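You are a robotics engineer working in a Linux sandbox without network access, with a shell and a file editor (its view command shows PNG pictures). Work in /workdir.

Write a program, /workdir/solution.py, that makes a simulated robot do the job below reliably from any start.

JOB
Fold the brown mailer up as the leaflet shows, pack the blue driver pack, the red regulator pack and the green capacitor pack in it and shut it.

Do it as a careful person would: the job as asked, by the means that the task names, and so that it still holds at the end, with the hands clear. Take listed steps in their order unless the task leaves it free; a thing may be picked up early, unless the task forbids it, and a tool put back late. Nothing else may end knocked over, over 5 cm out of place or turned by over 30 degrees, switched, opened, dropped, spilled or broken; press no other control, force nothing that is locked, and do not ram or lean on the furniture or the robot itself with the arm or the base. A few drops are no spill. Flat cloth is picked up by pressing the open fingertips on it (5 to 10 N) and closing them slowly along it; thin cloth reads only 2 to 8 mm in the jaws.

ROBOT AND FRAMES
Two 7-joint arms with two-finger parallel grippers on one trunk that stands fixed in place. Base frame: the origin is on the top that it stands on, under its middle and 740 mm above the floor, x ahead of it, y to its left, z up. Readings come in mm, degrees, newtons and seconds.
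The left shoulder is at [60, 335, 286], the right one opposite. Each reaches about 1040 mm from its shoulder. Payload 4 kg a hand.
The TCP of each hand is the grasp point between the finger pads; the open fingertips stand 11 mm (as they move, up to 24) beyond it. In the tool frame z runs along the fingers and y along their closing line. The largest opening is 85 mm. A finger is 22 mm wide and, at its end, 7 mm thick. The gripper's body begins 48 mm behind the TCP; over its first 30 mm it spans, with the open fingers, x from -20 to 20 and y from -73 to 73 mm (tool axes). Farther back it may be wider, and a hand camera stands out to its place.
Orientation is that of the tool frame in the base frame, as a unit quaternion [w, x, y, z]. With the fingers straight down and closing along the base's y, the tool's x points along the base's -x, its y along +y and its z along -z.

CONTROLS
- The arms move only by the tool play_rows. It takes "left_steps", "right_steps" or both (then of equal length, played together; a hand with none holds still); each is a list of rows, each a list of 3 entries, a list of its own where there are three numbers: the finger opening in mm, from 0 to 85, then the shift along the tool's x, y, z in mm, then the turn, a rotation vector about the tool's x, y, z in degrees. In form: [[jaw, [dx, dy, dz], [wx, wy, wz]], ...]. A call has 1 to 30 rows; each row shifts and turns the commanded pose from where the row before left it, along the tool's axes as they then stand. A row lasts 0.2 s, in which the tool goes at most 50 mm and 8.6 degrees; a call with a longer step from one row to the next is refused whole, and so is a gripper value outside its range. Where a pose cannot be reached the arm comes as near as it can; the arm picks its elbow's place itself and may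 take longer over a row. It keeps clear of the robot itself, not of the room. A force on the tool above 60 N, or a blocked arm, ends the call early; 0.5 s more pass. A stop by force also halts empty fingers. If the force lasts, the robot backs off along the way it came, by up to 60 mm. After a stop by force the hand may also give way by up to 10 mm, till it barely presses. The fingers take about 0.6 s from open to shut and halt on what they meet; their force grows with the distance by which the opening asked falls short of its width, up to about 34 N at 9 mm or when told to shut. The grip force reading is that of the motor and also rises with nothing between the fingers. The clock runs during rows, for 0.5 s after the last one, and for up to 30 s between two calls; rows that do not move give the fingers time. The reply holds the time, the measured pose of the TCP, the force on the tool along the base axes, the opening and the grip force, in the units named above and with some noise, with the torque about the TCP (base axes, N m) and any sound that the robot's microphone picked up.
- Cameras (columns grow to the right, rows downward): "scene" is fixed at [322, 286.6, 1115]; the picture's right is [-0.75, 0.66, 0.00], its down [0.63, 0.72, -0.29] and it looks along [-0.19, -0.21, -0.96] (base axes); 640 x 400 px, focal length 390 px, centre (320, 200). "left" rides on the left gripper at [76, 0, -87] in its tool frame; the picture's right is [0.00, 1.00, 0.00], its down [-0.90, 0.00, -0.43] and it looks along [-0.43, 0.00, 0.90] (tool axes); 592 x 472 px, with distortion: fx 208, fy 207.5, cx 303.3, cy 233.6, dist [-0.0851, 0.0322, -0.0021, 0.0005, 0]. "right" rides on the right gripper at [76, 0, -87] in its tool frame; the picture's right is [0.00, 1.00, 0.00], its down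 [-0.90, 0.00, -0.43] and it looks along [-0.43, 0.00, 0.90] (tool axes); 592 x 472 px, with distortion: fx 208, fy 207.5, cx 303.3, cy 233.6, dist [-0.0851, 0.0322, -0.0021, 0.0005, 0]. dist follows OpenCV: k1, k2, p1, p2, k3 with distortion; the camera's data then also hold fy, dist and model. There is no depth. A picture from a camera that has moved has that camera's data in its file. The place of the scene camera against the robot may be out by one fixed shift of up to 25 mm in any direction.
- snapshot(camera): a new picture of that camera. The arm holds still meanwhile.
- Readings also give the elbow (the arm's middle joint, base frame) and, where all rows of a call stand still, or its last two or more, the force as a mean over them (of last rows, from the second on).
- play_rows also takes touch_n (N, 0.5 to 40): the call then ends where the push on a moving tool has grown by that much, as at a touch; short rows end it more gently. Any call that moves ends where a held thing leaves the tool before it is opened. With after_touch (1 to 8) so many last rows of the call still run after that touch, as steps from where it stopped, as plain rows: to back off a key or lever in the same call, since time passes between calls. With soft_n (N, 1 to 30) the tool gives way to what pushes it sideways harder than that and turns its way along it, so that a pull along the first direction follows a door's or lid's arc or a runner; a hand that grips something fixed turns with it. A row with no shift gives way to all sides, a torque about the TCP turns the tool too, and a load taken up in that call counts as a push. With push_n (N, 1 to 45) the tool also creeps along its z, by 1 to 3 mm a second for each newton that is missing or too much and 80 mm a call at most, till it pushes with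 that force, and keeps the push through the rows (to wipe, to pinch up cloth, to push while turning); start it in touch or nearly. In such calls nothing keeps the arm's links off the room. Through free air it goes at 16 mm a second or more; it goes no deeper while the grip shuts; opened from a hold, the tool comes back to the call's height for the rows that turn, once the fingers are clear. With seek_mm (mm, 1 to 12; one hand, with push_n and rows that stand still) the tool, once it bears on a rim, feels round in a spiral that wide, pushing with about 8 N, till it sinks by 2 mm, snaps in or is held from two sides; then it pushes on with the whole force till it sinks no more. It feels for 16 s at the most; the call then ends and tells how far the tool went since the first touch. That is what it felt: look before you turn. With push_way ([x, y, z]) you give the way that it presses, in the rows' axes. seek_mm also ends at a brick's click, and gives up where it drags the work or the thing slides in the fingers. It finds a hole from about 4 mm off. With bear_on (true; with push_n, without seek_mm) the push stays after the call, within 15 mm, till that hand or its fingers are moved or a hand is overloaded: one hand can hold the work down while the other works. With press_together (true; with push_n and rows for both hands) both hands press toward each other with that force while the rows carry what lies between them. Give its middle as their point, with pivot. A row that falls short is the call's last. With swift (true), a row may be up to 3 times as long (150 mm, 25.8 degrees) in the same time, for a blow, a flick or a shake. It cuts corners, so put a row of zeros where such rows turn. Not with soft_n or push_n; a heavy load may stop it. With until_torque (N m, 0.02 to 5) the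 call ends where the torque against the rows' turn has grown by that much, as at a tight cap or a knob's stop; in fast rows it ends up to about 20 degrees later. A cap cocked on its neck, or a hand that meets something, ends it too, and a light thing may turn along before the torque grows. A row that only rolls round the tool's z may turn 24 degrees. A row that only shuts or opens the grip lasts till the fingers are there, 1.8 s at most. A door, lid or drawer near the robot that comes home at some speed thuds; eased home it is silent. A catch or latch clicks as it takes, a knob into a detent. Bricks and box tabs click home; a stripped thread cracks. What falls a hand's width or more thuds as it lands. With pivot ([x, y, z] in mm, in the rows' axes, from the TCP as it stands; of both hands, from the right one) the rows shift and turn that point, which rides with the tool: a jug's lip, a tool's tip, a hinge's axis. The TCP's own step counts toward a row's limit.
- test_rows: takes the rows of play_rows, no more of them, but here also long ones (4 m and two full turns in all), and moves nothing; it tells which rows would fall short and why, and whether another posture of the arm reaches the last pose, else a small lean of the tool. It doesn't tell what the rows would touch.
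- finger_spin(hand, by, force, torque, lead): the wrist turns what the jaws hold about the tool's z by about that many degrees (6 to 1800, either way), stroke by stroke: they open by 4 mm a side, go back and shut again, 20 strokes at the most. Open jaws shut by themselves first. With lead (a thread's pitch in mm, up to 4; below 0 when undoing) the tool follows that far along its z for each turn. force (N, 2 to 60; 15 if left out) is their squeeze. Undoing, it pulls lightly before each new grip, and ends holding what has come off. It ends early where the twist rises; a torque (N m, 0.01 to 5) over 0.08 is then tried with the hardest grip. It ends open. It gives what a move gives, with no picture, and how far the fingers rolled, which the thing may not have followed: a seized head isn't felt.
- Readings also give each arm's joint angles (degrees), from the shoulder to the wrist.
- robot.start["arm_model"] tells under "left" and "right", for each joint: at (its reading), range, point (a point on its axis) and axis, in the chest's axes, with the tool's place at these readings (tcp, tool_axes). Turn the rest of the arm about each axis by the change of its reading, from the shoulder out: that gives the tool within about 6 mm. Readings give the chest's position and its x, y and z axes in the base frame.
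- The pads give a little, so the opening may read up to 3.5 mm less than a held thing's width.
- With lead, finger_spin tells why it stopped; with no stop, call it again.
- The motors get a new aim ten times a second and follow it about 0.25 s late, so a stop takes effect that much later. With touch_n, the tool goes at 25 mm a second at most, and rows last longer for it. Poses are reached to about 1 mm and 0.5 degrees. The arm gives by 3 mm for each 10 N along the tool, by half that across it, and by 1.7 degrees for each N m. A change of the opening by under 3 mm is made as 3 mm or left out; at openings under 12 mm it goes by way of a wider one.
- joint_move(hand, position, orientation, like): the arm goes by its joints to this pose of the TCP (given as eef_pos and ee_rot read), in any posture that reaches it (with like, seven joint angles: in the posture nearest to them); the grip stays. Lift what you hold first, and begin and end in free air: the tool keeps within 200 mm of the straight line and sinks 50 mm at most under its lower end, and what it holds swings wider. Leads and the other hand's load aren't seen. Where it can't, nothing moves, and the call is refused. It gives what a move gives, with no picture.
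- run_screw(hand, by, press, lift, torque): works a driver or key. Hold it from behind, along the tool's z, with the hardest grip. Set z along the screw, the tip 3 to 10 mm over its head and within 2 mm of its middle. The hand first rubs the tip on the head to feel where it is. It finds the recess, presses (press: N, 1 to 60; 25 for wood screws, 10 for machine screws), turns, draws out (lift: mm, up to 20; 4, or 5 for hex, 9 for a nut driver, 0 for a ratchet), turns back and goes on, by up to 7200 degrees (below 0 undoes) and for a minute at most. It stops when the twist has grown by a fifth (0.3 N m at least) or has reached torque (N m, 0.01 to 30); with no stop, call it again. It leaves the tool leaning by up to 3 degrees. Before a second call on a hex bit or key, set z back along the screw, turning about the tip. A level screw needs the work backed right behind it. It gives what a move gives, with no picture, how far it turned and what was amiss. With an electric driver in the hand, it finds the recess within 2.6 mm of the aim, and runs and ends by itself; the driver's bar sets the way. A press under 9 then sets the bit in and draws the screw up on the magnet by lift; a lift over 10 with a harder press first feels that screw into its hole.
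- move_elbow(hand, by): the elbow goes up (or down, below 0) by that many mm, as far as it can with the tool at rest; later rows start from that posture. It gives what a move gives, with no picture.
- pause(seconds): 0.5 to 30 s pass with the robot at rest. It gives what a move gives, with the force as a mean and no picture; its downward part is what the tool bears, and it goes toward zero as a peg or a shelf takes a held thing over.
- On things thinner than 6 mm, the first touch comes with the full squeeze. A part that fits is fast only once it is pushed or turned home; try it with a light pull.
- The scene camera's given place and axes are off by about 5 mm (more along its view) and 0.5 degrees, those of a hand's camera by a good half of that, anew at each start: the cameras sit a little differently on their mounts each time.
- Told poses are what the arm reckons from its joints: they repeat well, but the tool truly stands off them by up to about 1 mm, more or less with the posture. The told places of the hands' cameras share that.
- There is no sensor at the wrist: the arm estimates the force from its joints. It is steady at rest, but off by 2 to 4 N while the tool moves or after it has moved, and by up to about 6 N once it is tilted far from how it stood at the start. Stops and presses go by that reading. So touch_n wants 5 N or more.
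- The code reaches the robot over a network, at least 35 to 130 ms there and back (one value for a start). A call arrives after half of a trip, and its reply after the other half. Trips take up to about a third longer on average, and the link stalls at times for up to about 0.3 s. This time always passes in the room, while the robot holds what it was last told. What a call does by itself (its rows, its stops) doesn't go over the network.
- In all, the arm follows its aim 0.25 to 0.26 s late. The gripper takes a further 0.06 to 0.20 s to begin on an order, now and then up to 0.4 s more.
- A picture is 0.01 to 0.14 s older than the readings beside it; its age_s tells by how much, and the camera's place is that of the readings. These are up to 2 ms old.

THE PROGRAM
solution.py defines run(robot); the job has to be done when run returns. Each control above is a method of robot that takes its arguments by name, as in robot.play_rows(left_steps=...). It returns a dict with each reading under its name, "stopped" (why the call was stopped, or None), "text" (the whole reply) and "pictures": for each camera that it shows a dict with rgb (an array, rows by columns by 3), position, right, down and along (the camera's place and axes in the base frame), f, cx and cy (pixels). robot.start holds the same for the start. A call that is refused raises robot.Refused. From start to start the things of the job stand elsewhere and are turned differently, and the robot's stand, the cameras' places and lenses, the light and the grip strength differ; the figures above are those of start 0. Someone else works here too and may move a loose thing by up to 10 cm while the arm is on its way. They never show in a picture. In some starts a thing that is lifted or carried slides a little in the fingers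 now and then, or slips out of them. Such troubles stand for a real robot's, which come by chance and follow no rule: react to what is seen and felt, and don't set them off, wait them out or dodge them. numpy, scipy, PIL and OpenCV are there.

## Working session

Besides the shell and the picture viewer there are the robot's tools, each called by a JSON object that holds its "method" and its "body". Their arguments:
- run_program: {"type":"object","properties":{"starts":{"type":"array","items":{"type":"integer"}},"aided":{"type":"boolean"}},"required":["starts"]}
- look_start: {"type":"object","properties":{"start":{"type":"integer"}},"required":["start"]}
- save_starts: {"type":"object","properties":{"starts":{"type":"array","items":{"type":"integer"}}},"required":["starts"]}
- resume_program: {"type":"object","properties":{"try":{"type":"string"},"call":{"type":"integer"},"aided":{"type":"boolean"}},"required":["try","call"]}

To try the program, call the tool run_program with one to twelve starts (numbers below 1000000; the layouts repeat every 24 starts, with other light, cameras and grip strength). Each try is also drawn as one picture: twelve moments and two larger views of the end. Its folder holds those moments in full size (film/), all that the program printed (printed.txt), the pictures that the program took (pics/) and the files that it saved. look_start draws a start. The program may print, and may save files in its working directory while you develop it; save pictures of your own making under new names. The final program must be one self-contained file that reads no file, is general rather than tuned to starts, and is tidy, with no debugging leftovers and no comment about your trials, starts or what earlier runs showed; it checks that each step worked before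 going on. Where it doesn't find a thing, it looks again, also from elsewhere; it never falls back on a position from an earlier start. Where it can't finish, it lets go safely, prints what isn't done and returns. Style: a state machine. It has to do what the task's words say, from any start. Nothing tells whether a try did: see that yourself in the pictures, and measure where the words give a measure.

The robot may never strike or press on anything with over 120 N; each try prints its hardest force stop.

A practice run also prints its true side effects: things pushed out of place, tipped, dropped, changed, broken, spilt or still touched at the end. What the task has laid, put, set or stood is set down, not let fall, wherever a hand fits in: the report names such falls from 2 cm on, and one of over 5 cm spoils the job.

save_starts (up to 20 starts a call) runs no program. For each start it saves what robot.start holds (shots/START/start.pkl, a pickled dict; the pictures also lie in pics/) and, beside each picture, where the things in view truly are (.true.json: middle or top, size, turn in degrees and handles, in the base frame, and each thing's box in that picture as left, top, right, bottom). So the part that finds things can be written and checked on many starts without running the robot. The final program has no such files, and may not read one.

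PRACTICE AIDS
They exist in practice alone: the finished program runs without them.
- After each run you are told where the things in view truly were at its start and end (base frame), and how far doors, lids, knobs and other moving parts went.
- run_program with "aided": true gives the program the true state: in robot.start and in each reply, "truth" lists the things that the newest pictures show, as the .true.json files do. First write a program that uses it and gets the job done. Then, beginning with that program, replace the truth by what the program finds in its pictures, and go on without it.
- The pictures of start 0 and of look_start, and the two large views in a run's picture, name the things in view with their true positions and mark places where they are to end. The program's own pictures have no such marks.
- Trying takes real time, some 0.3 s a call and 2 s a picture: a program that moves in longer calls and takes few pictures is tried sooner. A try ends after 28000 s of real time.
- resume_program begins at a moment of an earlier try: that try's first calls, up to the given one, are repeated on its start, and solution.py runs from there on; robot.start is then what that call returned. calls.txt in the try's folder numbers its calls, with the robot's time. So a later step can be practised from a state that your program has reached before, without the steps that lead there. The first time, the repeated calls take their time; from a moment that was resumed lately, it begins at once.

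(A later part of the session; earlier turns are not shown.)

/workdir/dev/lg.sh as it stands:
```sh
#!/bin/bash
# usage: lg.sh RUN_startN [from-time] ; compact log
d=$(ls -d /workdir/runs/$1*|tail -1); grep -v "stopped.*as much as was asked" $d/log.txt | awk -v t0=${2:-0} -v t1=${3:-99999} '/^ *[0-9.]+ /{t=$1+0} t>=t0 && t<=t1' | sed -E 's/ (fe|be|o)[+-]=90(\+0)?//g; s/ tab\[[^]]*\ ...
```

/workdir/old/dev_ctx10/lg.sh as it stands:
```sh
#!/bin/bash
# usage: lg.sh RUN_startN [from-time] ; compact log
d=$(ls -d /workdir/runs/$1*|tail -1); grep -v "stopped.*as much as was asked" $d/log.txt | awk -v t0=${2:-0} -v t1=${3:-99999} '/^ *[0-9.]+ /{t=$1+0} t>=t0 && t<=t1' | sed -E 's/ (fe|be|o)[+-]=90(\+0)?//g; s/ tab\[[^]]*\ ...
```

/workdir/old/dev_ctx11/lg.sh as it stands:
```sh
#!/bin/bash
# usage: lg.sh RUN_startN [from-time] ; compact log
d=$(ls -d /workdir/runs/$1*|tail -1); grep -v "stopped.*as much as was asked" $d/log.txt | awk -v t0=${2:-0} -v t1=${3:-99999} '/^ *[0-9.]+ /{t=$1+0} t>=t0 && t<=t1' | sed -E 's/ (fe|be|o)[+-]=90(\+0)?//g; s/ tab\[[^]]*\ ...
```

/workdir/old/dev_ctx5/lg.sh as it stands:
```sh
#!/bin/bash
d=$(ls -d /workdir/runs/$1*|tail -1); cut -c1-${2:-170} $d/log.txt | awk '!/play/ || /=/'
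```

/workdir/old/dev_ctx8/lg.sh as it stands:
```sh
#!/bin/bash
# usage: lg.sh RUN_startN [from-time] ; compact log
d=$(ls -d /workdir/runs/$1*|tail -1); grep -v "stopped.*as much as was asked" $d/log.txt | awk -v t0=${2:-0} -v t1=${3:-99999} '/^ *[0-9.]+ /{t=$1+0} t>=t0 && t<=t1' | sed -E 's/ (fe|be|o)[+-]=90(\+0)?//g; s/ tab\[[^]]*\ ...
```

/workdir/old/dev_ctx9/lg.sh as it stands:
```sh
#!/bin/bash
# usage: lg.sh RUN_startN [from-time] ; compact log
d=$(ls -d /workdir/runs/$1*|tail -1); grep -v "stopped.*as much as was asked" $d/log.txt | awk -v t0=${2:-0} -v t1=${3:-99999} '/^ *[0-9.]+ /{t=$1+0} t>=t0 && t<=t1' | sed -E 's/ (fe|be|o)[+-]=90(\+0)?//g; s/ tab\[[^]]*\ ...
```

View /workdir/runs/071_start244/film.png

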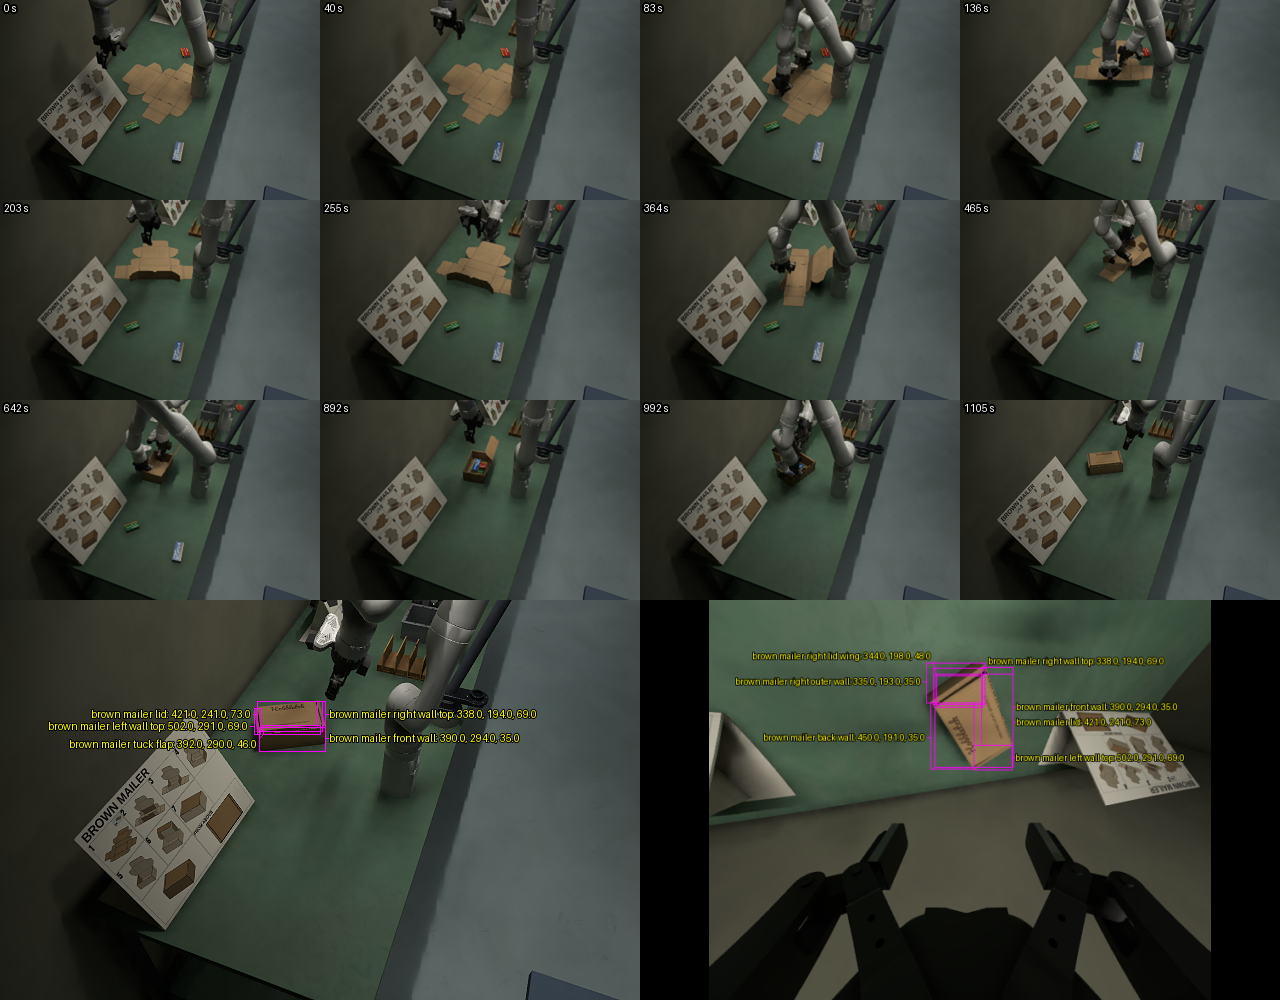

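```bash
cd /workdir; cat dev/i_steps.py dev/c_model.py
```

```text
# ---------------------------------------------------------------- the state machine

MOST_VISITS = 14
STEPS = {"survey": "finding the things", "make_room": "clearing the work place", "front_wall": "the front wall",
         "back_wall": "the back wall", "ears": "the ears", "sides": "the side walls", "packs": "packing",
         "flap": "the tuck flap", "wings": "the lid wings", "lid": "shutting the lid"}


class Job(Bench):
    """Each state does one step or finds it done, and returns the state that follows."""

    current, pressed_home = "survey", False

    def advance(self, state):
        self.visits[state] += 1
        self.current = state if state in STEPS else self.current
        if self.visits[state] > MOST_VISITS * (1 if state in STEPS else 2):
            return self.give_up()
        try:
            return getattr(self, state)()
        except (Trouble, ValueError, self.hands.robot.Refused) as trouble:
            print(f"Trouble with {STEPS[self.current]}: {trouble}")
            return "recover"

    def recover(self):
        """Backs off and looks again; a path on which a hand was overloaded is not taken a second time."""
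        hand, self.hands.overloaded = self.hands.overloaded, None
        if hand in self.aimed_at:
            self.arms[hand].refused.append(self.aimed_at[hand])
        self.back_off()
        if self.current != "survey":
            self.inspect()
            if self.fetching:
                self.find_pack(self.fetching[1].name)
                self.fetching = None
        return self.current

    def give_up(self):
        try:
            self.back_off()
        except (Trouble, self.hands.robot.Refused) as trouble:
            print(f"Trouble with letting go: {trouble}")
        left = list(STEPS)[list(STEPS).index(self.current):]
        print("Not done: " + ", ".join(STEPS[state] for state in left))
        return "done"

    def end_step(self, worker):
        self.rise(worker)
        self.let_go()
        return self.inspect()

    def nearer_side(self, sides):
        return max(sides, key=lambda side: side * self.place.axes[0, 0])

    def survey(self):
        """Finds the blank, which also sets the cameras right, then the packs and the free parts of the table."""
        views = self.look_everywhere(self.visits["survey"] - 1)
        for camera in self.cameras.values():
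            camera.balance([view for view in views if view.camera is camera])
        blank = located(Figure(MAILER, Place(0, 0, 0), {}), views, spots(250 * EX, 900, 15), range(0, 360, 6))
        blank = fitted(blank, views, {}, list(self.cameras.values()), reaches=(4, 3, 2, 2, 1.5))
        if not blank.borne_out(views, 0.85):
            raise Trouble("the mailer is not to be seen")
        self.place = blank.place
        missing = [name for name in PACKS if not self.see_pack(name, views, 1500)]
        if missing:
            raise Trouble(f"the {missing[0]} pack is not to be seen")
        self.room = Room.mapped(views, [blank, *[pack_figure(*pack) for pack in self.loose.items()]])
        return "make_room"

    def make_room(self):
        """Packs that lie close to the robot's posts are fetched while the blank is still flat."""
        name = next((name for name in self.loose if not self.takes(grasps(name, PACKING_TILTS))), None)
        if name is None:
            return "front_wall"
        self.set_aside(name)
        return "make_room"

    def front_wall(self):
        if self.angles["front"] > 83:
            return "back_wall"
        floor = (-1.0, -2.0, 0.0)[(self.visits["front_wall"] - 1) % 3]
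        way, worker = self.prepare(front_wall_ways(self.angles, floor), [{"front": a} for a in (20, 90, 150)])
        self.expect({"front": 89, ("front ear", 1): -24, ("front ear", -1): -24})
        self.bear_down(OTHER[worker], 40)
        self.follow(worker, way.work)
        self.end_step(worker)
        return "front_wall"

    def back_wall(self):
        if self.angles["back"] > 52:
            return "ears"
        way, worker = self.prepare(back_wall_ways(), [{"back": a} for a in (8, 30, 60, 90, 130)])
        (under, fold), (grip, tipping, hold), holder = way.stages, way.holds, OTHER[worker]
        self.expect({"back": 65, "lid": -14})
        self.follow(holder, tipping, 5, 3)
        self.follow(worker, under, 20)
        self.follow(holder, grip[-1:], 5, 3)
        self.let_go()
        self.holding = {worker: under}
        self.hover(holder, self.place.poses(hold))
        self.holding = {holder: hold}
        self.follow(holder, hold, 25)
        self.follow(worker, fold, 25)
        self.end_step(worker)
        return "back_wall"

    def ears(self):
        open_ears = {side: [wall for wall in ("back", "front") if self.angles[wall + " ear", side] < 72] for side in (1, -1)}
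        sides = [side for side in (1, -1) if open_ears[side]]
        if not sides:
            return "sides"
        side = self.nearer_side(sides)
        way, worker = self.prepare(ear_ways(self.angles, side, open_ears[side]))
        self.expect({(wall + " ear", side): 88 for wall in open_ears[side]})
        for stage in way.stages:
            self.follow(worker, stage, 20)
        self.end_step(worker)
        return "ears"

    def sides(self):
        """A side whose two tabs were not heard to click is pressed home once more."""
        sides = [side for side in (1, -1) if self.angles["inner", side] != 90 or side not in self.latched]
        if not sides:
            return "packs"
        side = self.nearer_side([side for side in sides if self.angles["outer", side] > 25] or sides)
        shapes = [{("outer", side): a} for a in (10, 40, 70)] + [{"back": 90}]
        way, worker = self.prepare(side_ways(self.angles, side), shapes)
        (under, roll, seat, home), (grip, tipping), holder = way.stages, way.holds, OTHER[worker]
        chain, clicks = [(name, side) for name in SIDE_PANELS], self.hands.clicks
        self.expect(dict.fromkeys(["front", "back", ("front ear", side), ("back ear", side), *chain], 90),
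                    dict(zip(chain, (50, 56, 42)), back=75))
        self.follow(holder, tipping, 5, 2)
        self.follow(worker, under, 20)
        self.follow(holder, [grip[-1].moved((0, 0, -1))], 5, 2)
        self.follow(worker, roll)
        for _ in range(3):
            if self.hands.clicks < clicks + 2:
                self.follow(worker, seat)
        self.follow(worker, home)
        if self.hands.clicks >= clicks + 2 or self.angles["inner", side] == 90:
            self.latched.add(side)
        self.end_step(worker)
        return "ears"

    def packs(self):
        name = next((name for name in PACKS if name not in self.packed), None)
        if name is None:
            return "flap"
        ways = [way for take in self.takes(grasps(name, PACKING_TILTS)) for way in packing_ways(take)]
        if not ways:
            self.set_aside(name)
            return "packs"
        way, hand = self.prepare(ways)
        self.pick(hand, way.take.grasp)
        self.carry(hand, self.place.poses(way.work))
        self.check_load()
        self.confirm(hand)
        self.set_down(hand, self.place.poses(way.work))
        if not self.see_packed(name, self.inspect()):
            raise Trouble(f"the {name} pack does not show in the mailer")
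        self.fetching = None
        return "packs"

    def flap(self):
        if self.angles["flap"] > 55:
            return "wings"
        way, worker = self.prepare(flap_ways(self.angles))
        self.expect({"flap": 67})
        for stage in way.stages:
            self.follow(worker, stage, 20)
        self.end_step(worker)
        return "flap"

    def wings(self):
        sides = [side for side in (1, -1) if self.angles["wing", side] < 84]
        if not sides:
            return "lid"
        side = self.nearer_side(sides)
        way, worker = self.prepare(wing_ways(self.angles, side, 154))
        self.expect({("wing", side): 91})
        self.follow(worker, way.work)
        self.end_step(worker)
        return "wings"

    def lid(self):
        """The lid is pressed home only once the flap is seen to be in, for it keeps the bend that it gets."""
        if self.angles["lid"] > (72 if self.pressed_home else 88):
            print("The mailer is folded, packed and shut.")
            return "done"
        way, worker = self.prepare(lid_ways(self.angles))
        push, tuck, shut = way.stages
        self.expect({"lid": 90, "flap": 90}, {"lid": 35, "flap": 70})
        for stage in (push, tuck):
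            self.check_bearing(OTHER[worker])
            self.follow(worker, stage)
        if not self.flap_is_in(worker):
            self.expect({"lid": 35, "flap": 70})
            raise Trouble("the flap did not go in behind the front wall")
        self.hands.play({worker: self.place.poses(shut)}, touch_n=14)
        self.hands.play({worker: [self.hands.aim[worker].kept(6)]}, push_n=22)
        self.hands.resync(worker)
        self.pressed_home = self.hands.pose(worker).at[2] < shut[-1].at[2] + 3
        self.hands.go(worker, [self.hands.aim[worker].moved((0, 0, 10), rows=4), self.hands.aim[worker].moved((0, 0, 50), 85, 5)])
        self.end_step(worker)
        return "lid"

    def flap_is_in(self, hand):
        """A flap that has missed juts out over the front wall and forces the fingers apart."""
        ahead = self.place.to_base(list(product(range(-60, 61, 5), (-72, -78, -84), [WALL])))
        jutting = mean_seen(seen_as("card", [self.glance(hand)], ahead), None) > 0.3
        return not jutting and self.hands.width(hand) < self.hands.aim[hand].jaw + 6


def run(robot):
    job, state = Job(robot), "survey"
    while state != "done":
        state = job.advance(state)


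# ---------------------------------------------------------------- the mailer
# Its frame: origin under the middle of the bottom, x along the length, y toward the lid.

CARD = 3.0
HALF_LENGTH, HALF_WIDTH, WALL = 98.0, 59.0, 67.0
EAR_CREASE, WING_CREASE = 95.0, 87.0
WALL_TOP, INNER_WALL, SIDE_END = 7.0, 65.0, 237.0
LID, FLAP = 115.0, 62.0
SIDE_PANELS = ("outer", "top", "inner")


def mirrored(half):
    return half + [(-x, y) for x, y in reversed(half)]


def mailer_panels():
    """name: (parent, point on the crease, way from the crease into the panel, flat outline)"""
    panels = {
        "bottom": (None, (0, 0), (0, 1), mirrored([(98, -59), (98, 59)])),
        "front": ("bottom", (0, -59), (0, -1),
                  mirrored([(4, -115), (9, -119), (12, -126), (95, -126), (95, -59)])),
        "back": ("bottom", (0, 59), (0, 1), mirrored([(95, 59), (95, 126)])),
        "lid": ("back", (0, 126), (0, 1), mirrored([(87, 126), (87, 241)])),
        "flap": ("lid", (0, 241), (0, 1), mirrored([(83, 241), (83, 280), (80, 292), (72, 300), (60, 303)])),
    }
    for s in (1, -1):
        for name, parent, crease, outline in (
                ("front ear", "front", 95, [(95, -61), (150, -61), (150, -108.5), (124, -123), (95, -123)]),
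                ("back ear", "back", 95, [(95, 61), (150, 61), (150, 108.5), (124, 123), (95, 123)]),
                ("outer", "bottom", 98, [(98, -60.5), (165, -60.5), (165, 60.5), (98, 60.5)]),
                ("top", ("outer", s), 165, [(165, -56), (172, -56), (172, 56), (165, 56)]),
                ("inner", ("top", s), 172, [(172, -56), (237, -54), (237, -42), (239, -42), (239, -20), (237, -20),
                                            (237, 20), (239, 20), (239, 42), (237, 42), (237, 54), (172, 56)]),
                ("wing", "lid", 87, [(87, 129), (102, 132), (116, 141), (132, 159), (145, 179), (145, 214), (87, 235)])):
            panels[name, s] = (parent, (s * crease, 0), (s, 0), [(s * x, y) for x, y in outline])
    return panels


PANELS = mailer_panels()


def panel_frames(angles, panels=PANELS):
    """For each panel the turn and shift that take it from the flat blank to where it stands."""
    frames = {"bottom": (np.eye(3), np.zeros(3))}
    for name, (parent, point, way, _) in panels.items():
        if parent is not None:
            fold = cv2.Rodrigues(np.radians(angles.get(name, 0.0)) * vec(way[1], -way[0], 0))[0]
            pivot = vec(*point, CARD / 2)
            axes, shift = frames[parent]
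            frames[name] = (axes @ fold, axes @ (pivot - fold @ pivot) + shift)
    return frames


def on_panel(angles, name, x, y, z=CARD / 2):
    axes, shift = panel_frames(angles)[name]
    return axes @ vec(x, y, z) + shift


def panel_points(outline, step):
    """Points along a panel's outline and over its face."""
    corners = np.array(outline, np.float32)
    points = [p for a, b in zip(corners, np.roll(corners, -1, 0))
              for p in np.linspace(a, b, int(np.linalg.norm(b - a) / step) + 1, endpoint=False)]
    xs, ys = (np.arange(low + step, high - step / 2, 1.5 * step) for low, high in zip(corners.min(0), corners.max(0)))
    points += [(x, y) for x in xs for y in ys if cv2.pointPolygonTest(corners, (float(x), float(y)), False) > 0]
    return np.column_stack([points, np.full(len(points), CARD / 2)])


PANEL_POINTS = {name: panel_points(panel[3], 30) for name, panel in PANELS.items()}


def mailer_points(angles):
    frames = panel_frames(angles)
    return np.vstack([points @ frames[name][0].T + frames[name][1] for name, points in PANEL_POINTS.items()])


PACKS = {"red": vec(75, 46, 22), "green": vec(70, 36, 22), "blue": vec(100, 40, 22)}


def carton_panels(size):
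    """A pack as a small folded carton; all its creases stand square."""
    x, y, high = (size - CARD) * (0.5, 0.5, 1)
    panels = {"bottom": (None, (0, 0), (0, 1), mirrored([(x, -y), (x, y)]))}
    for s in (1, -1):
        panels["side", s] = ("bottom", (0, s * y), (0, s), mirrored([(x, s * y), (x, s * (y + high))]))
        panels["end", s] = ("bottom", (s * x, 0), (s, 0), [(s * x, -y), (s * (x + high), -y), (s * (x + high), y), (s * x, y)])
    panels["top"] = (("side", 1), (0, y + high), (0, 1), mirrored([(x, y + high), (x, 3 * y + high)]))
    return panels
```

```bash
cd /workdir; dev/lg.sh 071_start244 1030 1110; echo; tail -25 runs/071_start244/calls.txt | cut -c1-260; echo; dev/lg.sh 071_start234 840 900
```

```text
1071.9    tuck True L[1 -30 114] F[-2 1 2] g39 R[107 -18 83] F[2 1 16] g67 |415,250,2 y-148 t0| B=91 L=59 T=130 w+=89
1081.0 play L[-1 -30 89] F[-1 -10 20] g43 R[107 -18 85] F[1 2 3] g65 |419,245,2 y-149 t0| F=88 B=87 L=92 T=103
   inspect 4 views 4s (-0.5 +0.1 +0.4) sup0.99/561 L=86-2 T=93-3 t-=82+8 i-=97-7
1104.9 == lid  |420,242,2 y-150 t0| F=89 B=90 L=86 T=93 t-=82 i-=97 w-=90 t+=89 i+=90 w+=89
!! The mailer is folded, packed and shut.
1104.9 == end done  |420,242,2 y-150 t0| F=89 B=90 L=86 T=93 t-=82 i-=97 w-=90 t+=89 i+=90 w+=89
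mem 578 MB cpu 46

423 1047.0 s play_rows
424 1049.9 s play_rows
425 1060.1 s joint_move
426 1060.2 s test_rows
427 1061.9 s play_rows
428 1062.0 s snapshot
429 1063.6 s play_rows
430 1067.2 s play_rows
431 1071.9 s play_rows
432 1072.0 s snapshot
433 1074.4 s play_rows
434 1081.0 s play_rows
435 1083.3 s play_rows
436 1084.9 s play_rows
437 1086.9 s joint_move
438 1090.1 s play_rows
439 1092.2 s joint_move
440 1096.3 s joint_move
441 1096.3 s snapshot
442 1097.9 s play_rows
443 1098.0 s snapshot
444 1102.4 s joint_move
445 1104.9 s joint_move
446 1104.9 s snapshot
447 1105.0 s snapshot

865.3    tuck True L[0 -36 111] F[-2 -5 3] g40 R[-106 -7 84] F[-1 3 24] g68 |373,95,2 y93 t0| L=64 T=119
874.9 play L[-0 -33 88] F[3 4 23] g41 R[-106 -8 83] F[-1 3 25] g68 |373,95,2 y93 t0| L=91 T=88
   stopped 886: stopped in row 7 (right hand): the held thing left the tool
   inspect 2 views 2s (+0.3 -1.0 -0.5) sup0.99/319 L=91-3 T=88-2 t-=82+8 i-=98-8
897.1 == lid  |373,95,2 y93 t0| F=89 B=91 L=91 T=88 t-=82 i-=98 w-=90 t+=89 i+=90 w+=90
!! The mailer is folded, packed and shut.
897.1 == end done  |373,95,2 y93 t0| F=89 B=91 L=91 T=88 t-=82 i-=98 w-=90 t+=89 i+=90 w+=90
mem 496 MB cpu 40
```

```bash
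cd /workdir; cat dev/f_ops.py
```

```text
# ---------------------------------------------------------------- hand paths, in the mailer's frame

CLEAR_HEIGHT = 330.0
SQUARE = 88.5
FRONT_CREASE, BACK_CREASE = vec(0, -HALF_WIDTH, CARD / 2), vec(0, HALF_WIDTH, CARD / 2)


class Way:
    """One way to do a step: the stages of the working hand's path, the other hand's holds and the angles that
    these set, the points that need the table under them, and the take of a pack that needs room."""

    def __init__(self, stages, holds=(), held=(), feet=(), take=None):
        self.stages, self.holds, self.held, self.feet, self.take = stages, holds, dict(held), feet, take
        self.work = [pose for stage in stages for pose in stage]


def way_up(pose):
    """Straight up till the hand is over the mailer, then on to the clear height, turning upright."""
    righted = Rotation.align_vectors([-EZ], [pose.axes[:, 2]])[0].as_matrix() @ pose.axes
    return [pose.raised(200), Pose(pose.raised(CLEAR_HEIGHT).at, righted, pose.jaw)]


def from_above(path):
    return [*way_up(path[0])[::-1], *path, *way_up(path[-1])]


def corner_at(point, axes, corner=(0, 0), jaw=0.0, rows=1):
    """The pose that puts a point of the fingertips (x and y in the tool's frame) at `point`."""
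    return Pose(np.asarray(point, float) - axes @ vec(*corner, tip_reach(jaw)), axes, jaw, rows)


class Crease:
    """A crease lying on the table, with the fingertip poses for raising the panel beyond it."""

    def __init__(self, point, out):
        self.point, self.out = vec(*point, 0), vec(*out, 0)

    def tip(self, far, high, tilt, rows=1):
        """Shut fingers leaning outward, their leading edge so far out from the crease and so high."""
        axes = lean(self.out, tilt) @ upright(self.out)
        return corner_at(self.point + far * self.out + high * EZ, axes, (-FINGER_HALF_WIDTH, 0), rows=rows)

    def behind(self, radius, angle, tilt, rows=1):
        """The leading edge on the outer face of the panel when that stands at `angle`."""
        return self.tip(radius * cos(angle) + CARD / 2 * sin(angle),
                        CARD / 2 + radius * sin(angle) - CARD / 2 * cos(angle), tilt, rows)


def press(point, axes, depth, pull):
    """Comes down on the card with shut fingers, bears on it, and pulls against the push that it is to take."""
    path = [tip_at(point + lift * EZ, axes, toward=(-EZ,), rows=rows) for lift, rows in ((80, 1), (7, 1), (-depth, 3))]
    return [*path, path[-1].moved(pull, rows=3)]


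def pinch(shut, jaw):
    return [shut.back(75, jaw), shut.moved(jaw=jaw), shut.moved(rows=4)]


def front_pinches(height, jaw):
    """The ways to take the standing front wall by its faces, each under (x, camera side, lean)."""
    choices = [(s * x, s * camera, s * tilt) for s in (1, -1)
               for x, camera, tilt in ((45, -1, 20), (45, 1, 20), (25, 1, 0), (25, -1, 30))]
    return {(x, camera, tilt): pinch(corner_at((x, -HALF_WIDTH, height), lean(EX, tilt) @ upright(camera * EX))
                                     .swung(EX, FRONT_CREASE, 90 - SQUARE), jaw)
            for x, camera, tilt in choices}


DEEP_PINCHES, SHALLOW_PINCHES = front_pinches(14, 45), front_pinches(52, 32)


def cages():
    """Pairs of paths that each slide a fingertip into a nook of the flat blank, so that the two carry it;
    the firmest come first."""
    nooks = {"wing": ((172, 138), (124, 132)), "flap": ((125, 275), (95, 246.5)), "ear": ((188, -94), (162, -68.5))}

    def slide(name, side, camera, tilt):
        start, end = (vec(side * x, y, 0) for x, y in nooks[name])
        return [tip_at(point + z * EZ, lean(-side * EX, tilt) @ upright(camera * EX), toward=(-EZ,), rows=rows)
                for point, z, rows in ((start, 70, 1), (start, 7, 1), (start, -2, 2), (end, -2, 6))]

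    slides = {key: slide(*key) for key in product(nooks, (1, -1), (1, -1), (0, 12))}
    pairs = [(a, b) for a in slides for b in slides if a[1] != b[1] and "wing" in (a[0], b[0]) and 0 in (a[3], b[3])]
    return [(slides[a], slides[b]) for a, b in sorted(pairs, key=lambda pair: (pair[0][0] != pair[1][0], pair[0][3] + pair[1][3]))]


CAGES = cages()


def pushing(angles, name, x, y, axes, top=None, rows=1):
    """Shut fingers against the outer face of a panel, the middle of their tips level with the panel's
    point (x, y). `top` is the y of a free edge that the fingers cross."""
    frame, shift = panel_frames(angles)[name]
    corners = tip_corners(axes, 0.0) @ frame
    middle = corners.mean(0)
    corners = corners - middle
    if top is not None:
        shaft = -axes[:, 2] @ frame
        corners = np.vstack([corners, corners + np.outer((top - y - corners[:, 1]) / shaft[1], shaft)])
    return Pose(frame @ (vec(x, y, -corners[:, 2].max()) - middle) + shift, axes, 0.0, rows)


def front_wall_ways(angles, floor):
    """Lifts the wall's edge by friction, gets under it, and folds it so far over that it springs back upright."""
    ways = []
    for s in (1, -1):
        crease = Crease((-25 * s, -HALF_WIDTH), (0, -1))
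        lift = [crease.tip(74, 25, 0), crease.tip(74, 8, 0), crease.tip(74, floor, 0, 2), crease.tip(74, floor, 0),
                crease.tip(58, floor, 0, 3), crease.tip(58, floor, 0, 4),
                *[crease.behind(58, a, 0) for a in (5, 12, 20, 28, 36, 45)], crease.behind(58, 45, 0, 12),
                crease.behind(80, 45, 0)]
        fold = [crease.tip(85, 20, 25), crease.tip(80, 9, 25), crease.tip(62, 9, 25)]
        fold += [crease.behind(52, a, tilt) for a, tilt in ((20, 25), (30, 30), (45, 35), (60, 35), (75, 35), (90, 35),
                                                            (105, 35), (120, 32), (135, 28), (147, 24), (159, 22))]
        leave = [fold[-1].kept(7.5), *[crease.behind(52, a, 30) for a in (135, 120, 105, 90, 70)], crease.tip(45, 70, 30)]
        stages = [(lift if angles["front"] < 15 else []) + fold + leave]
        for toward, tilt, camera in ((45, 15, 0), (45, 15, 90), (45, 15, 180), (0, 25, 0), (0, 25, 90), (0, 13, 90)):
            axes = lean(vec(s * cos(toward), sin(toward), 0), tilt) @ upright((s * cos(camera), sin(camera)))
            ways.append(Way(stages, [press(vec(20 * s, 44, CARD), axes, 14, -8 * EY)], feet=[(20 * s, 42), (0, -30)]))
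    return ways


def tipped(pose, side, degrees):
    """The pose of a hand that holds the mailer once that is tipped up at one side."""
    return pose.swung(EY, vec(-side * HALF_LENGTH, 0, 0), -degrees * side)


def back_wall_ways():
    """Tips the blank sideways to get under the flap, raises lid and wall together, then comes in
    low behind the wall and folds that over."""
    ways = []
    hold = press(vec(0, -10, CARD), lean(-EY, 17) @ upright(-EY), 11, 3 * EY)
    for side in (1, -1):
        crease = Crease((42 * side, HALF_WIDTH), (0, 1))
        under = [crease.tip(265, 50, 38), crease.tip(265, 15, 38), crease.tip(228, 15, 38)]
        fold = [crease.behind(*step) for step in ((224, 5, 38), (220, 15, 38), (218, 30, 40), (216, 45, 45), (216, 60, 45),
                                                  (216, 75, 45), (216, 90, 45), (216, 102, 45), (216, 102, 45, 12),
                                                  (216, 80, 50), (216, 60, 55), (200, 35, 55))]
        low = [crease.behind(*step) for step in ((55, 55, 55), (55, 70, 55), (52, 85, 50), (52, 100, 45), (52, 115, 40),
                                                 (52, 128, 35), (52, 138, 30))]
        fold += [crease.tip(90, 48, 55), *low, low[-1].kept(7.5), *low[-2::-1], crease.tip(90, 40, 55), crease.tip(190, 60, 55)]
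        for (x, _, _), grip in DEEP_PINCHES.items():
            if x * side > 0:
                ways.append(Way([under, fold], [grip, [tipped(grip[-1], side, 12)], hold], feet=[(0, -50), (0, 30)]))
    return ways


def ear_path(angles, wall, side):
    """Swings an ear round its crease from behind, far enough for it to spring back square."""
    if wall == "back":
        steps = ((0, 36, 40, 5), (30, 32, 40, 8), (60, 28, 38, 10), (90, 22, 35, 12), (120, 20, 30, 14),
                 (140, 20, 27, 15), (157, 20, 25, 15))
    else:
        steps = [(a, 38, 15, ahead) for a, ahead in ((-35, 5), (0, 5), (30, 3), (60, 0), (90, 0), (120, 0), (140, 0), (155, 0))]
    way, out, name = (1 if wall == "back" else -1), side * EX, (wall + " ear", side)
    sweep = [pushing({**angles, name: angle}, name, side * (EAR_CREASE + 38), way * (HALF_WIDTH + high),
                     lean(out, tilt) @ lean(-EY, ahead) @ upright(out), top=way * (HALF_WIDTH + 62))
             for angle, high, tilt, ahead in steps]
    first, last = sweep[0].moved((0, 14 * way, 0)), sweep[-4].moved(15 * out)
    return [first.back(70), first, *sweep, sweep[-1].kept(4.5), *sweep[-2:-5:-1], last, last.back(70)]


def ear_ways(angles, side, walls):
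    angles = {**angles, "front": SQUARE}
    stages = [ear_path(angles, wall, side) for wall in walls]
    return [Way([[path[0].moved((0, 0, 50)), *path] for path in stages], [grip])
            for (x, _, tilt), grip in DEEP_PINCHES.items() if x * side < 0 and tilt != 0]


def roll_pose(side, x, z, tilt, jaw, back=True, rows=1):
    """The tip of the finger nearer the middle at (x, z), by its back or by its pad."""
    axes = lean(side * EX, tilt) @ upright(-EY)
    inner = -np.sign(side * axes[0, 1])
    return corner_at((side * x, -8, z), axes, (0, inner * (jaw / 2 + FINGER_THICKNESS * back)), jaw, rows)


def roll_stages(angles, side):
    """Gets under the inner wall, carries it up and over, pinches it against the outer wall, and presses
    the tabs home. A side that is partly rolled already is taken up from where it stands."""
    under = [roll_pose(side, x, z, 40, 0) for x, z in ((265, 60), (262, 10), (222, 10))]
    up = [roll_pose(side, 98 + r * cos(a), 1.5 + r * sin(a), tilt, jaw) for a, r, tilt, jaw in
          ((12, 122, 40, 0), (25, 120, 40, 0), (40, 119, 40, 0), (55, 118, 38, 30), (70, 117, 34, 60),
           (85, 116, 30, 60), (100, 114, 28, 60))]
    over = [roll_pose(side, 93 - 50 * sin(a), 68 + 50 * cos(a), tilt, jaw, rows=2) for a, tilt, jaw in
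            ((40, 28, 60), (60, 28, 60), (80, 25, 58), (100, 20, 52))]
    down = [roll_pose(side, x, z, tilt, jaw, False, 3) for x, z, tilt, jaw in
            ((52, 45, 14, 50), (51, 31, 8, 51), (60, 18, 3, 41), (72, 11, 0, 28), (82, 10, 0, 18))]
    shut = corner_at((side * 94.5, -8, 10), upright(-EY), rows=5)
    seat = [shut.moved(jaw=15, rows=3), shut, shut.moved(jaw=6, rows=6), shut.moved((0, 0, -8), 6, 4),
            shut.moved((0, 0, -8), 6, 3), shut.moved((0, 0, -6), 15, 4)]
    home = [shut.moved(jaw=26, rows=2), shut.moved((0, 0, 74), 26)]
    home += [shut.moved((0, 14, z - 10), rows=rows) for z, rows in ((84, 4), (74, 1), (62, 4), (62, 4), (84, 2))]
    if angles["inner", side] == 90:
        return [[roll_pose(side, 58, z, 3, 52, False) for z in (120, 45)], down[2:], seat, home]
    if angles["outer", side] > 25:
        beside = [over[1].moved((side * x, 0, z), rows=rows) for x, z, rows in ((80, 70, 1), (80, -8, 1), (35, -8, 4))]
        return [beside[:2], beside[2:] + over[1:] + down, seat, home]
    return [under, up + over + down, seat, home]


def side_ways(angles, side):
    """The first side is rolled with the back wall held square by its far ear, the second by the front wall."""
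    stages, feet = roll_stages(angles, side), [(85 * side, 0), (-85 * side, 10)]
    if angles["inner", -side] == 90:
        return [Way(stages, [grip, [tipped(grip[-1], side, 8)]], feet=feet)
                for (x, _, tilt), grip in DEEP_PINCHES.items() if x * side < 0 and tilt != 0]
    ways = []
    for ahead in (20, 30):
        shut = corner_at((-side * EAR_CREASE, 28, 30), lean(-EY, ahead) @ upright(-EY))
        rise = [shut.swung(EX, BACK_CREASE, a - 90, 2) for a in np.linspace(angles["back"], SQUARE + 2, 5)]
        ways.append(Way(stages, [pinch(rise[0], 40) + rise[1:], [tipped(rise[-1], side, 8)]], {"back": 90.0}, feet))
    return ways


class Grasp:
    """A way to hold a pack across its width or by its ends, in the pack's frame and so far `off` its middle. The hand
    leans along the pads (tilt) and a little across them (cant); where it comes in askew, the shutting fingers turn
    the pack straight."""

    def __init__(self, name, camera, tilt, by_ends=False, cant=0, skew=0, off=0):
        self.name, self.width = name, PACKS[name][0 if by_ends else 1]
        self.awkwardness = abs(tilt) + abs(cant) + abs(skew)
        axes = turn(EZ, 90 * by_ends) @ lean(EY, cant) @ lean(EX, tilt) @ upright(camera * EX)
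        shut = tip_at(vec(0, 0, 3 if cant else 8), axes, self.width, toward=(-EZ,)).moved(jaw=0, rows=4)
        wide = min(85, self.width + 30 + abs(skew))
        self.take = Place(off, 0, skew).poses([shut.moved((0, 0, 70), wide), shut.moved(jaw=wide), shut])
        self.shut = shut.moved(off * EX, rows=4)

    def put(self, place, height):
        """Down from above and away again, with the pack's underside coming to rest at `height`."""
        down = place.poses([self.shut.moved((0, 0, height))])[0]
        return [down.moved((0, 0, 100 - height)), down, down.moved(jaw=self.width + 10, rows=4),
                down.moved((0, 0, 100 - height), self.width + 10)]


def grasps(name, tilts, **how):
    return [Grasp(name, camera, tilt, **how) for tilt in tilts for camera in (1, -1) if camera * tilt <= CAMERA_UNDER]


def grasp_kinds(name):
    """All grasps of a pack in groups, the surest first."""
    end = PACKS[name][0] / 2 - 15
    for offs in ((0,), (end, -end)):
        yield [grasp for off in offs for grasp in grasps(name, ALL_TILTS, off=off)]
        if PACKS[name][0] < 80 and offs == (0,):
            yield grasps(name, ALL_TILTS, by_ends=True)
        yield [grasp for off, cant in product(offs, (14, -14)) for grasp in grasps(name, ALL_TILTS, cant=cant, off=off)]
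        for tilts, skews in ((PACKING_TILTS, (20, -20)), (PACKING_TILTS, (38, -38)), (STEEP_TILTS, (20, -20, 38, -38))):
            yield [grasp for off, skew in product(offs, skews) for grasp in grasps(name, tilts, skew=skew, off=off)]


def tipping_paths(height):
    """Ways to take a standing pack by its top, turn it, and lean it over till it topples, in its own frame."""
    paths = []
    for spin, way, camera, tilt in product((0, 45, -45, 90, -90), (1, -1), (1, -1), (0, 25, -25)):
        shut = tip_at(vec(0, 0, height - 15), lean(EX, tilt) @ upright(camera * EX), 22, toward=(-EZ,)).moved(jaw=0, rows=4)
        over = [shut.swung(EX, vec(0, 11 * way, 0), -way * angle, 3) for angle in np.linspace(0, bearing(22, height) + 11, 4)]
        opened = over[-1].moved(jaw=33, rows=4)
        paths.append([shut.moved((0, 0, 70), 70), shut.moved(jaw=70), shut,
                      *Place(0, 0, spin).poses([*over, opened, opened.back(60, rows=8)])])
    return paths


CAMERA_UNDER = 45
PACKING_TILTS, STEEP_TILTS = (0, 20, -20, 33, -33), (45, -45, 55, -55)
ALL_TILTS = (*PACKING_TILTS, 10, -10, *STEEP_TILTS)
BERTHS = {"red": (-33, 7, 90, CARD), "green": (28, 7, 90, CARD), "blue": (0, -8, 0, CARD + 22)}


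def packing_ways(take):
    """Red and green lie across the box and blue along it on top of them; the hand keeps off the lid."""
    x, y, yaw, height = BERTHS[take.grasp.name]
    ways = []
    for berth in (Place(x, y, yaw), Place(x, y, yaw + 180)):
        path = take.grasp.put(berth, height)
        camera, _, fingers = path[0].axes.T
        if fingers[1] > -0.01 and (camera[1] < 0.1 or fingers[1] > 0.3):
            ways.append(Way([path], feet=[(x, y)], take=take))
    return ways


def with_panel(angles, name, path):
    """Poses given on the flat blank, carried along with one of its panels."""
    axes, shift = panel_frames(angles)[name]
    return [Pose(axes @ pose.at + shift, axes @ pose.axes, pose.jaw, pose.rows) for pose in path]


def edgewise(side, slope, camera):
    """Tool axes for straddling the flat blank from one side of its far end."""
    z, x = vec(-side * cos(slope), -sin(slope), 0), camera * vec(-side * sin(slope), cos(slope), 0)
    return np.column_stack([x, np.cross(z, x), z])


def far_pinches(side):
    return [grip for (x, _, tilt), grip in SHALLOW_PINCHES.items() if x * side < 0 and tilt != 0]


def flap_ways(angles):
    """Takes the tuck flap by a corner and turns it round its crease."""
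    ways = []
    for side, slope, camera in product((1, -1), (20, 45), (1, -1)):
        shut = corner_at((58 * side, 275, CARD / 2), edgewise(side, slope, camera))
        take = with_panel(angles, "flap", pinch(shut, 45))
        over, back = ([with_panel({**angles, "flap": a}, "flap", [shut])[0] for a in np.linspace(start, end, count)[1:]]
                      for start, end, count in ((angles["flap"], 116, 13), (116, 70, 6)))
        opened = back[-1].moved(jaw=35, rows=4)
        stages = [take, [*over, over[-1].kept(5), *back, opened, opened.back(75)]]
        ways += [Way(stages, [grip]) for grip in far_pinches(side)]
    return ways


def wing_ways(angles, side, fold):
    """One finger swings the wing round its crease, and squeezes it toward the other, which is behind the lid."""
    ways = []
    for slope, camera in product((30, 45), (1, -1)):
        axes = edgewise(side, slope, camera)

        def at(angle, jaw=None, rows=1, radius=44):
            out, normal = vec(side * cos(angle), 0, sin(angle)), vec(-side * sin(angle), 0, cos(angle))
            point = vec(side * WING_CREASE, 180, CARD / 2) + radius * out - CARD / 2 * normal
            jaw = point[2] if jaw is None else jaw
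            edge = np.sign(axes[2, 1]) * (jaw / 2 + FINGER_THICKNESS * (angle < 90))
            return corner_at(point, axes, (camera * FINGER_HALF_WIDTH, edge), jaw, rows)

        sweep = [at(a, 66, 2, radius) for a, radius in ((-20, 52), (0, 50), (20, 53), (40, 55), (60, 55), (80, 52), (100, 48))]
        sweep += [at(115, 52, 2, 46), at(130, 40, 2)]
        squeeze = [at(fold - 8, rows=2), at(fold, rows=2), at(fold, rows=33)]
        leave = [at(130, 40, 2), at(115, 50, 2), at(100, 60, 2), at(75, 60, 2)]
        path = with_panel(angles, "lid", [sweep[0].back(60), *sweep, *squeeze, *leave, leave[-1].back(60)])
        ways += [Way([path], [grip]) for grip in far_pinches(side)]
    return ways


def lid_pose(angles, camera, lid, tilt, jaw, short=44, rows=1):
    """One fingertip on the lid, so far short of the flap's crease, and the other ahead of it."""
    axes = lean(EY, tilt) @ upright(camera * EX)
    point = on_panel({**angles, "lid": lid}, "lid", 0, 241 - short, 0)
    return corner_at(point, axes, (0, np.sign(axes[1, 1]) * jaw / 2), jaw, rows)


def wedge_pose(angles, camera, lid, flap):
    """One fingertip on the lid and one on the flap, which sets both their angles."""
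    angles = {**angles, "lid": lid, "flap": flap}
    chord = on_panel(angles, "flap", 0, 241 + 36, 0) - on_panel(angles, "lid", 0, 241 - 44, 0)
    return lid_pose(angles, camera, lid, np.degrees(np.arctan2(chord[2], -chord[1])), np.linalg.norm(chord), rows=3)


def lid_ways(angles):
    """Brings the lid down with the flap held in behind the front wall, while the other hand bears on a side wall."""
    ways = []
    for side in (1, -1):
        camera = -side
        push = [lid_pose(angles, camera, lid, 27, 85, 17) for lid in np.linspace(min(angles["lid"] - 6, 20), 36, 5)]
        push.append(lid_pose(angles, camera, 36, 27, 85, rows=2))
        tuck = [wedge_pose(angles, camera, lid, flap) for lid, flap in
                ((37, 68), (41, 84), (45, 99), (49, 112), (53, 124), (59, 126), (65, 126))]
        shut = [lid_pose(angles, camera, lid, tilt, tuck[-1].jaw, rows=3) for lid, tilt in ((72, -14), (78, -7), (84, -2), (90, 0))]
        stages = [[push[0].back(60), *push], tuck, shut]
        for tilt in (24, 28):
            axes = lean(side * EX, tilt) @ upright(side * EX)
            hold = [corner_at((side * 99.5, -8, 70 + lift), axes, (-2, 0), 66, rows) for lift, rows in ((60, 1), (7, 1), (-12, 3))]
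            ways.append(Way(stages, [hold], feet=[(side * 80, -8)]))
    return ways
```

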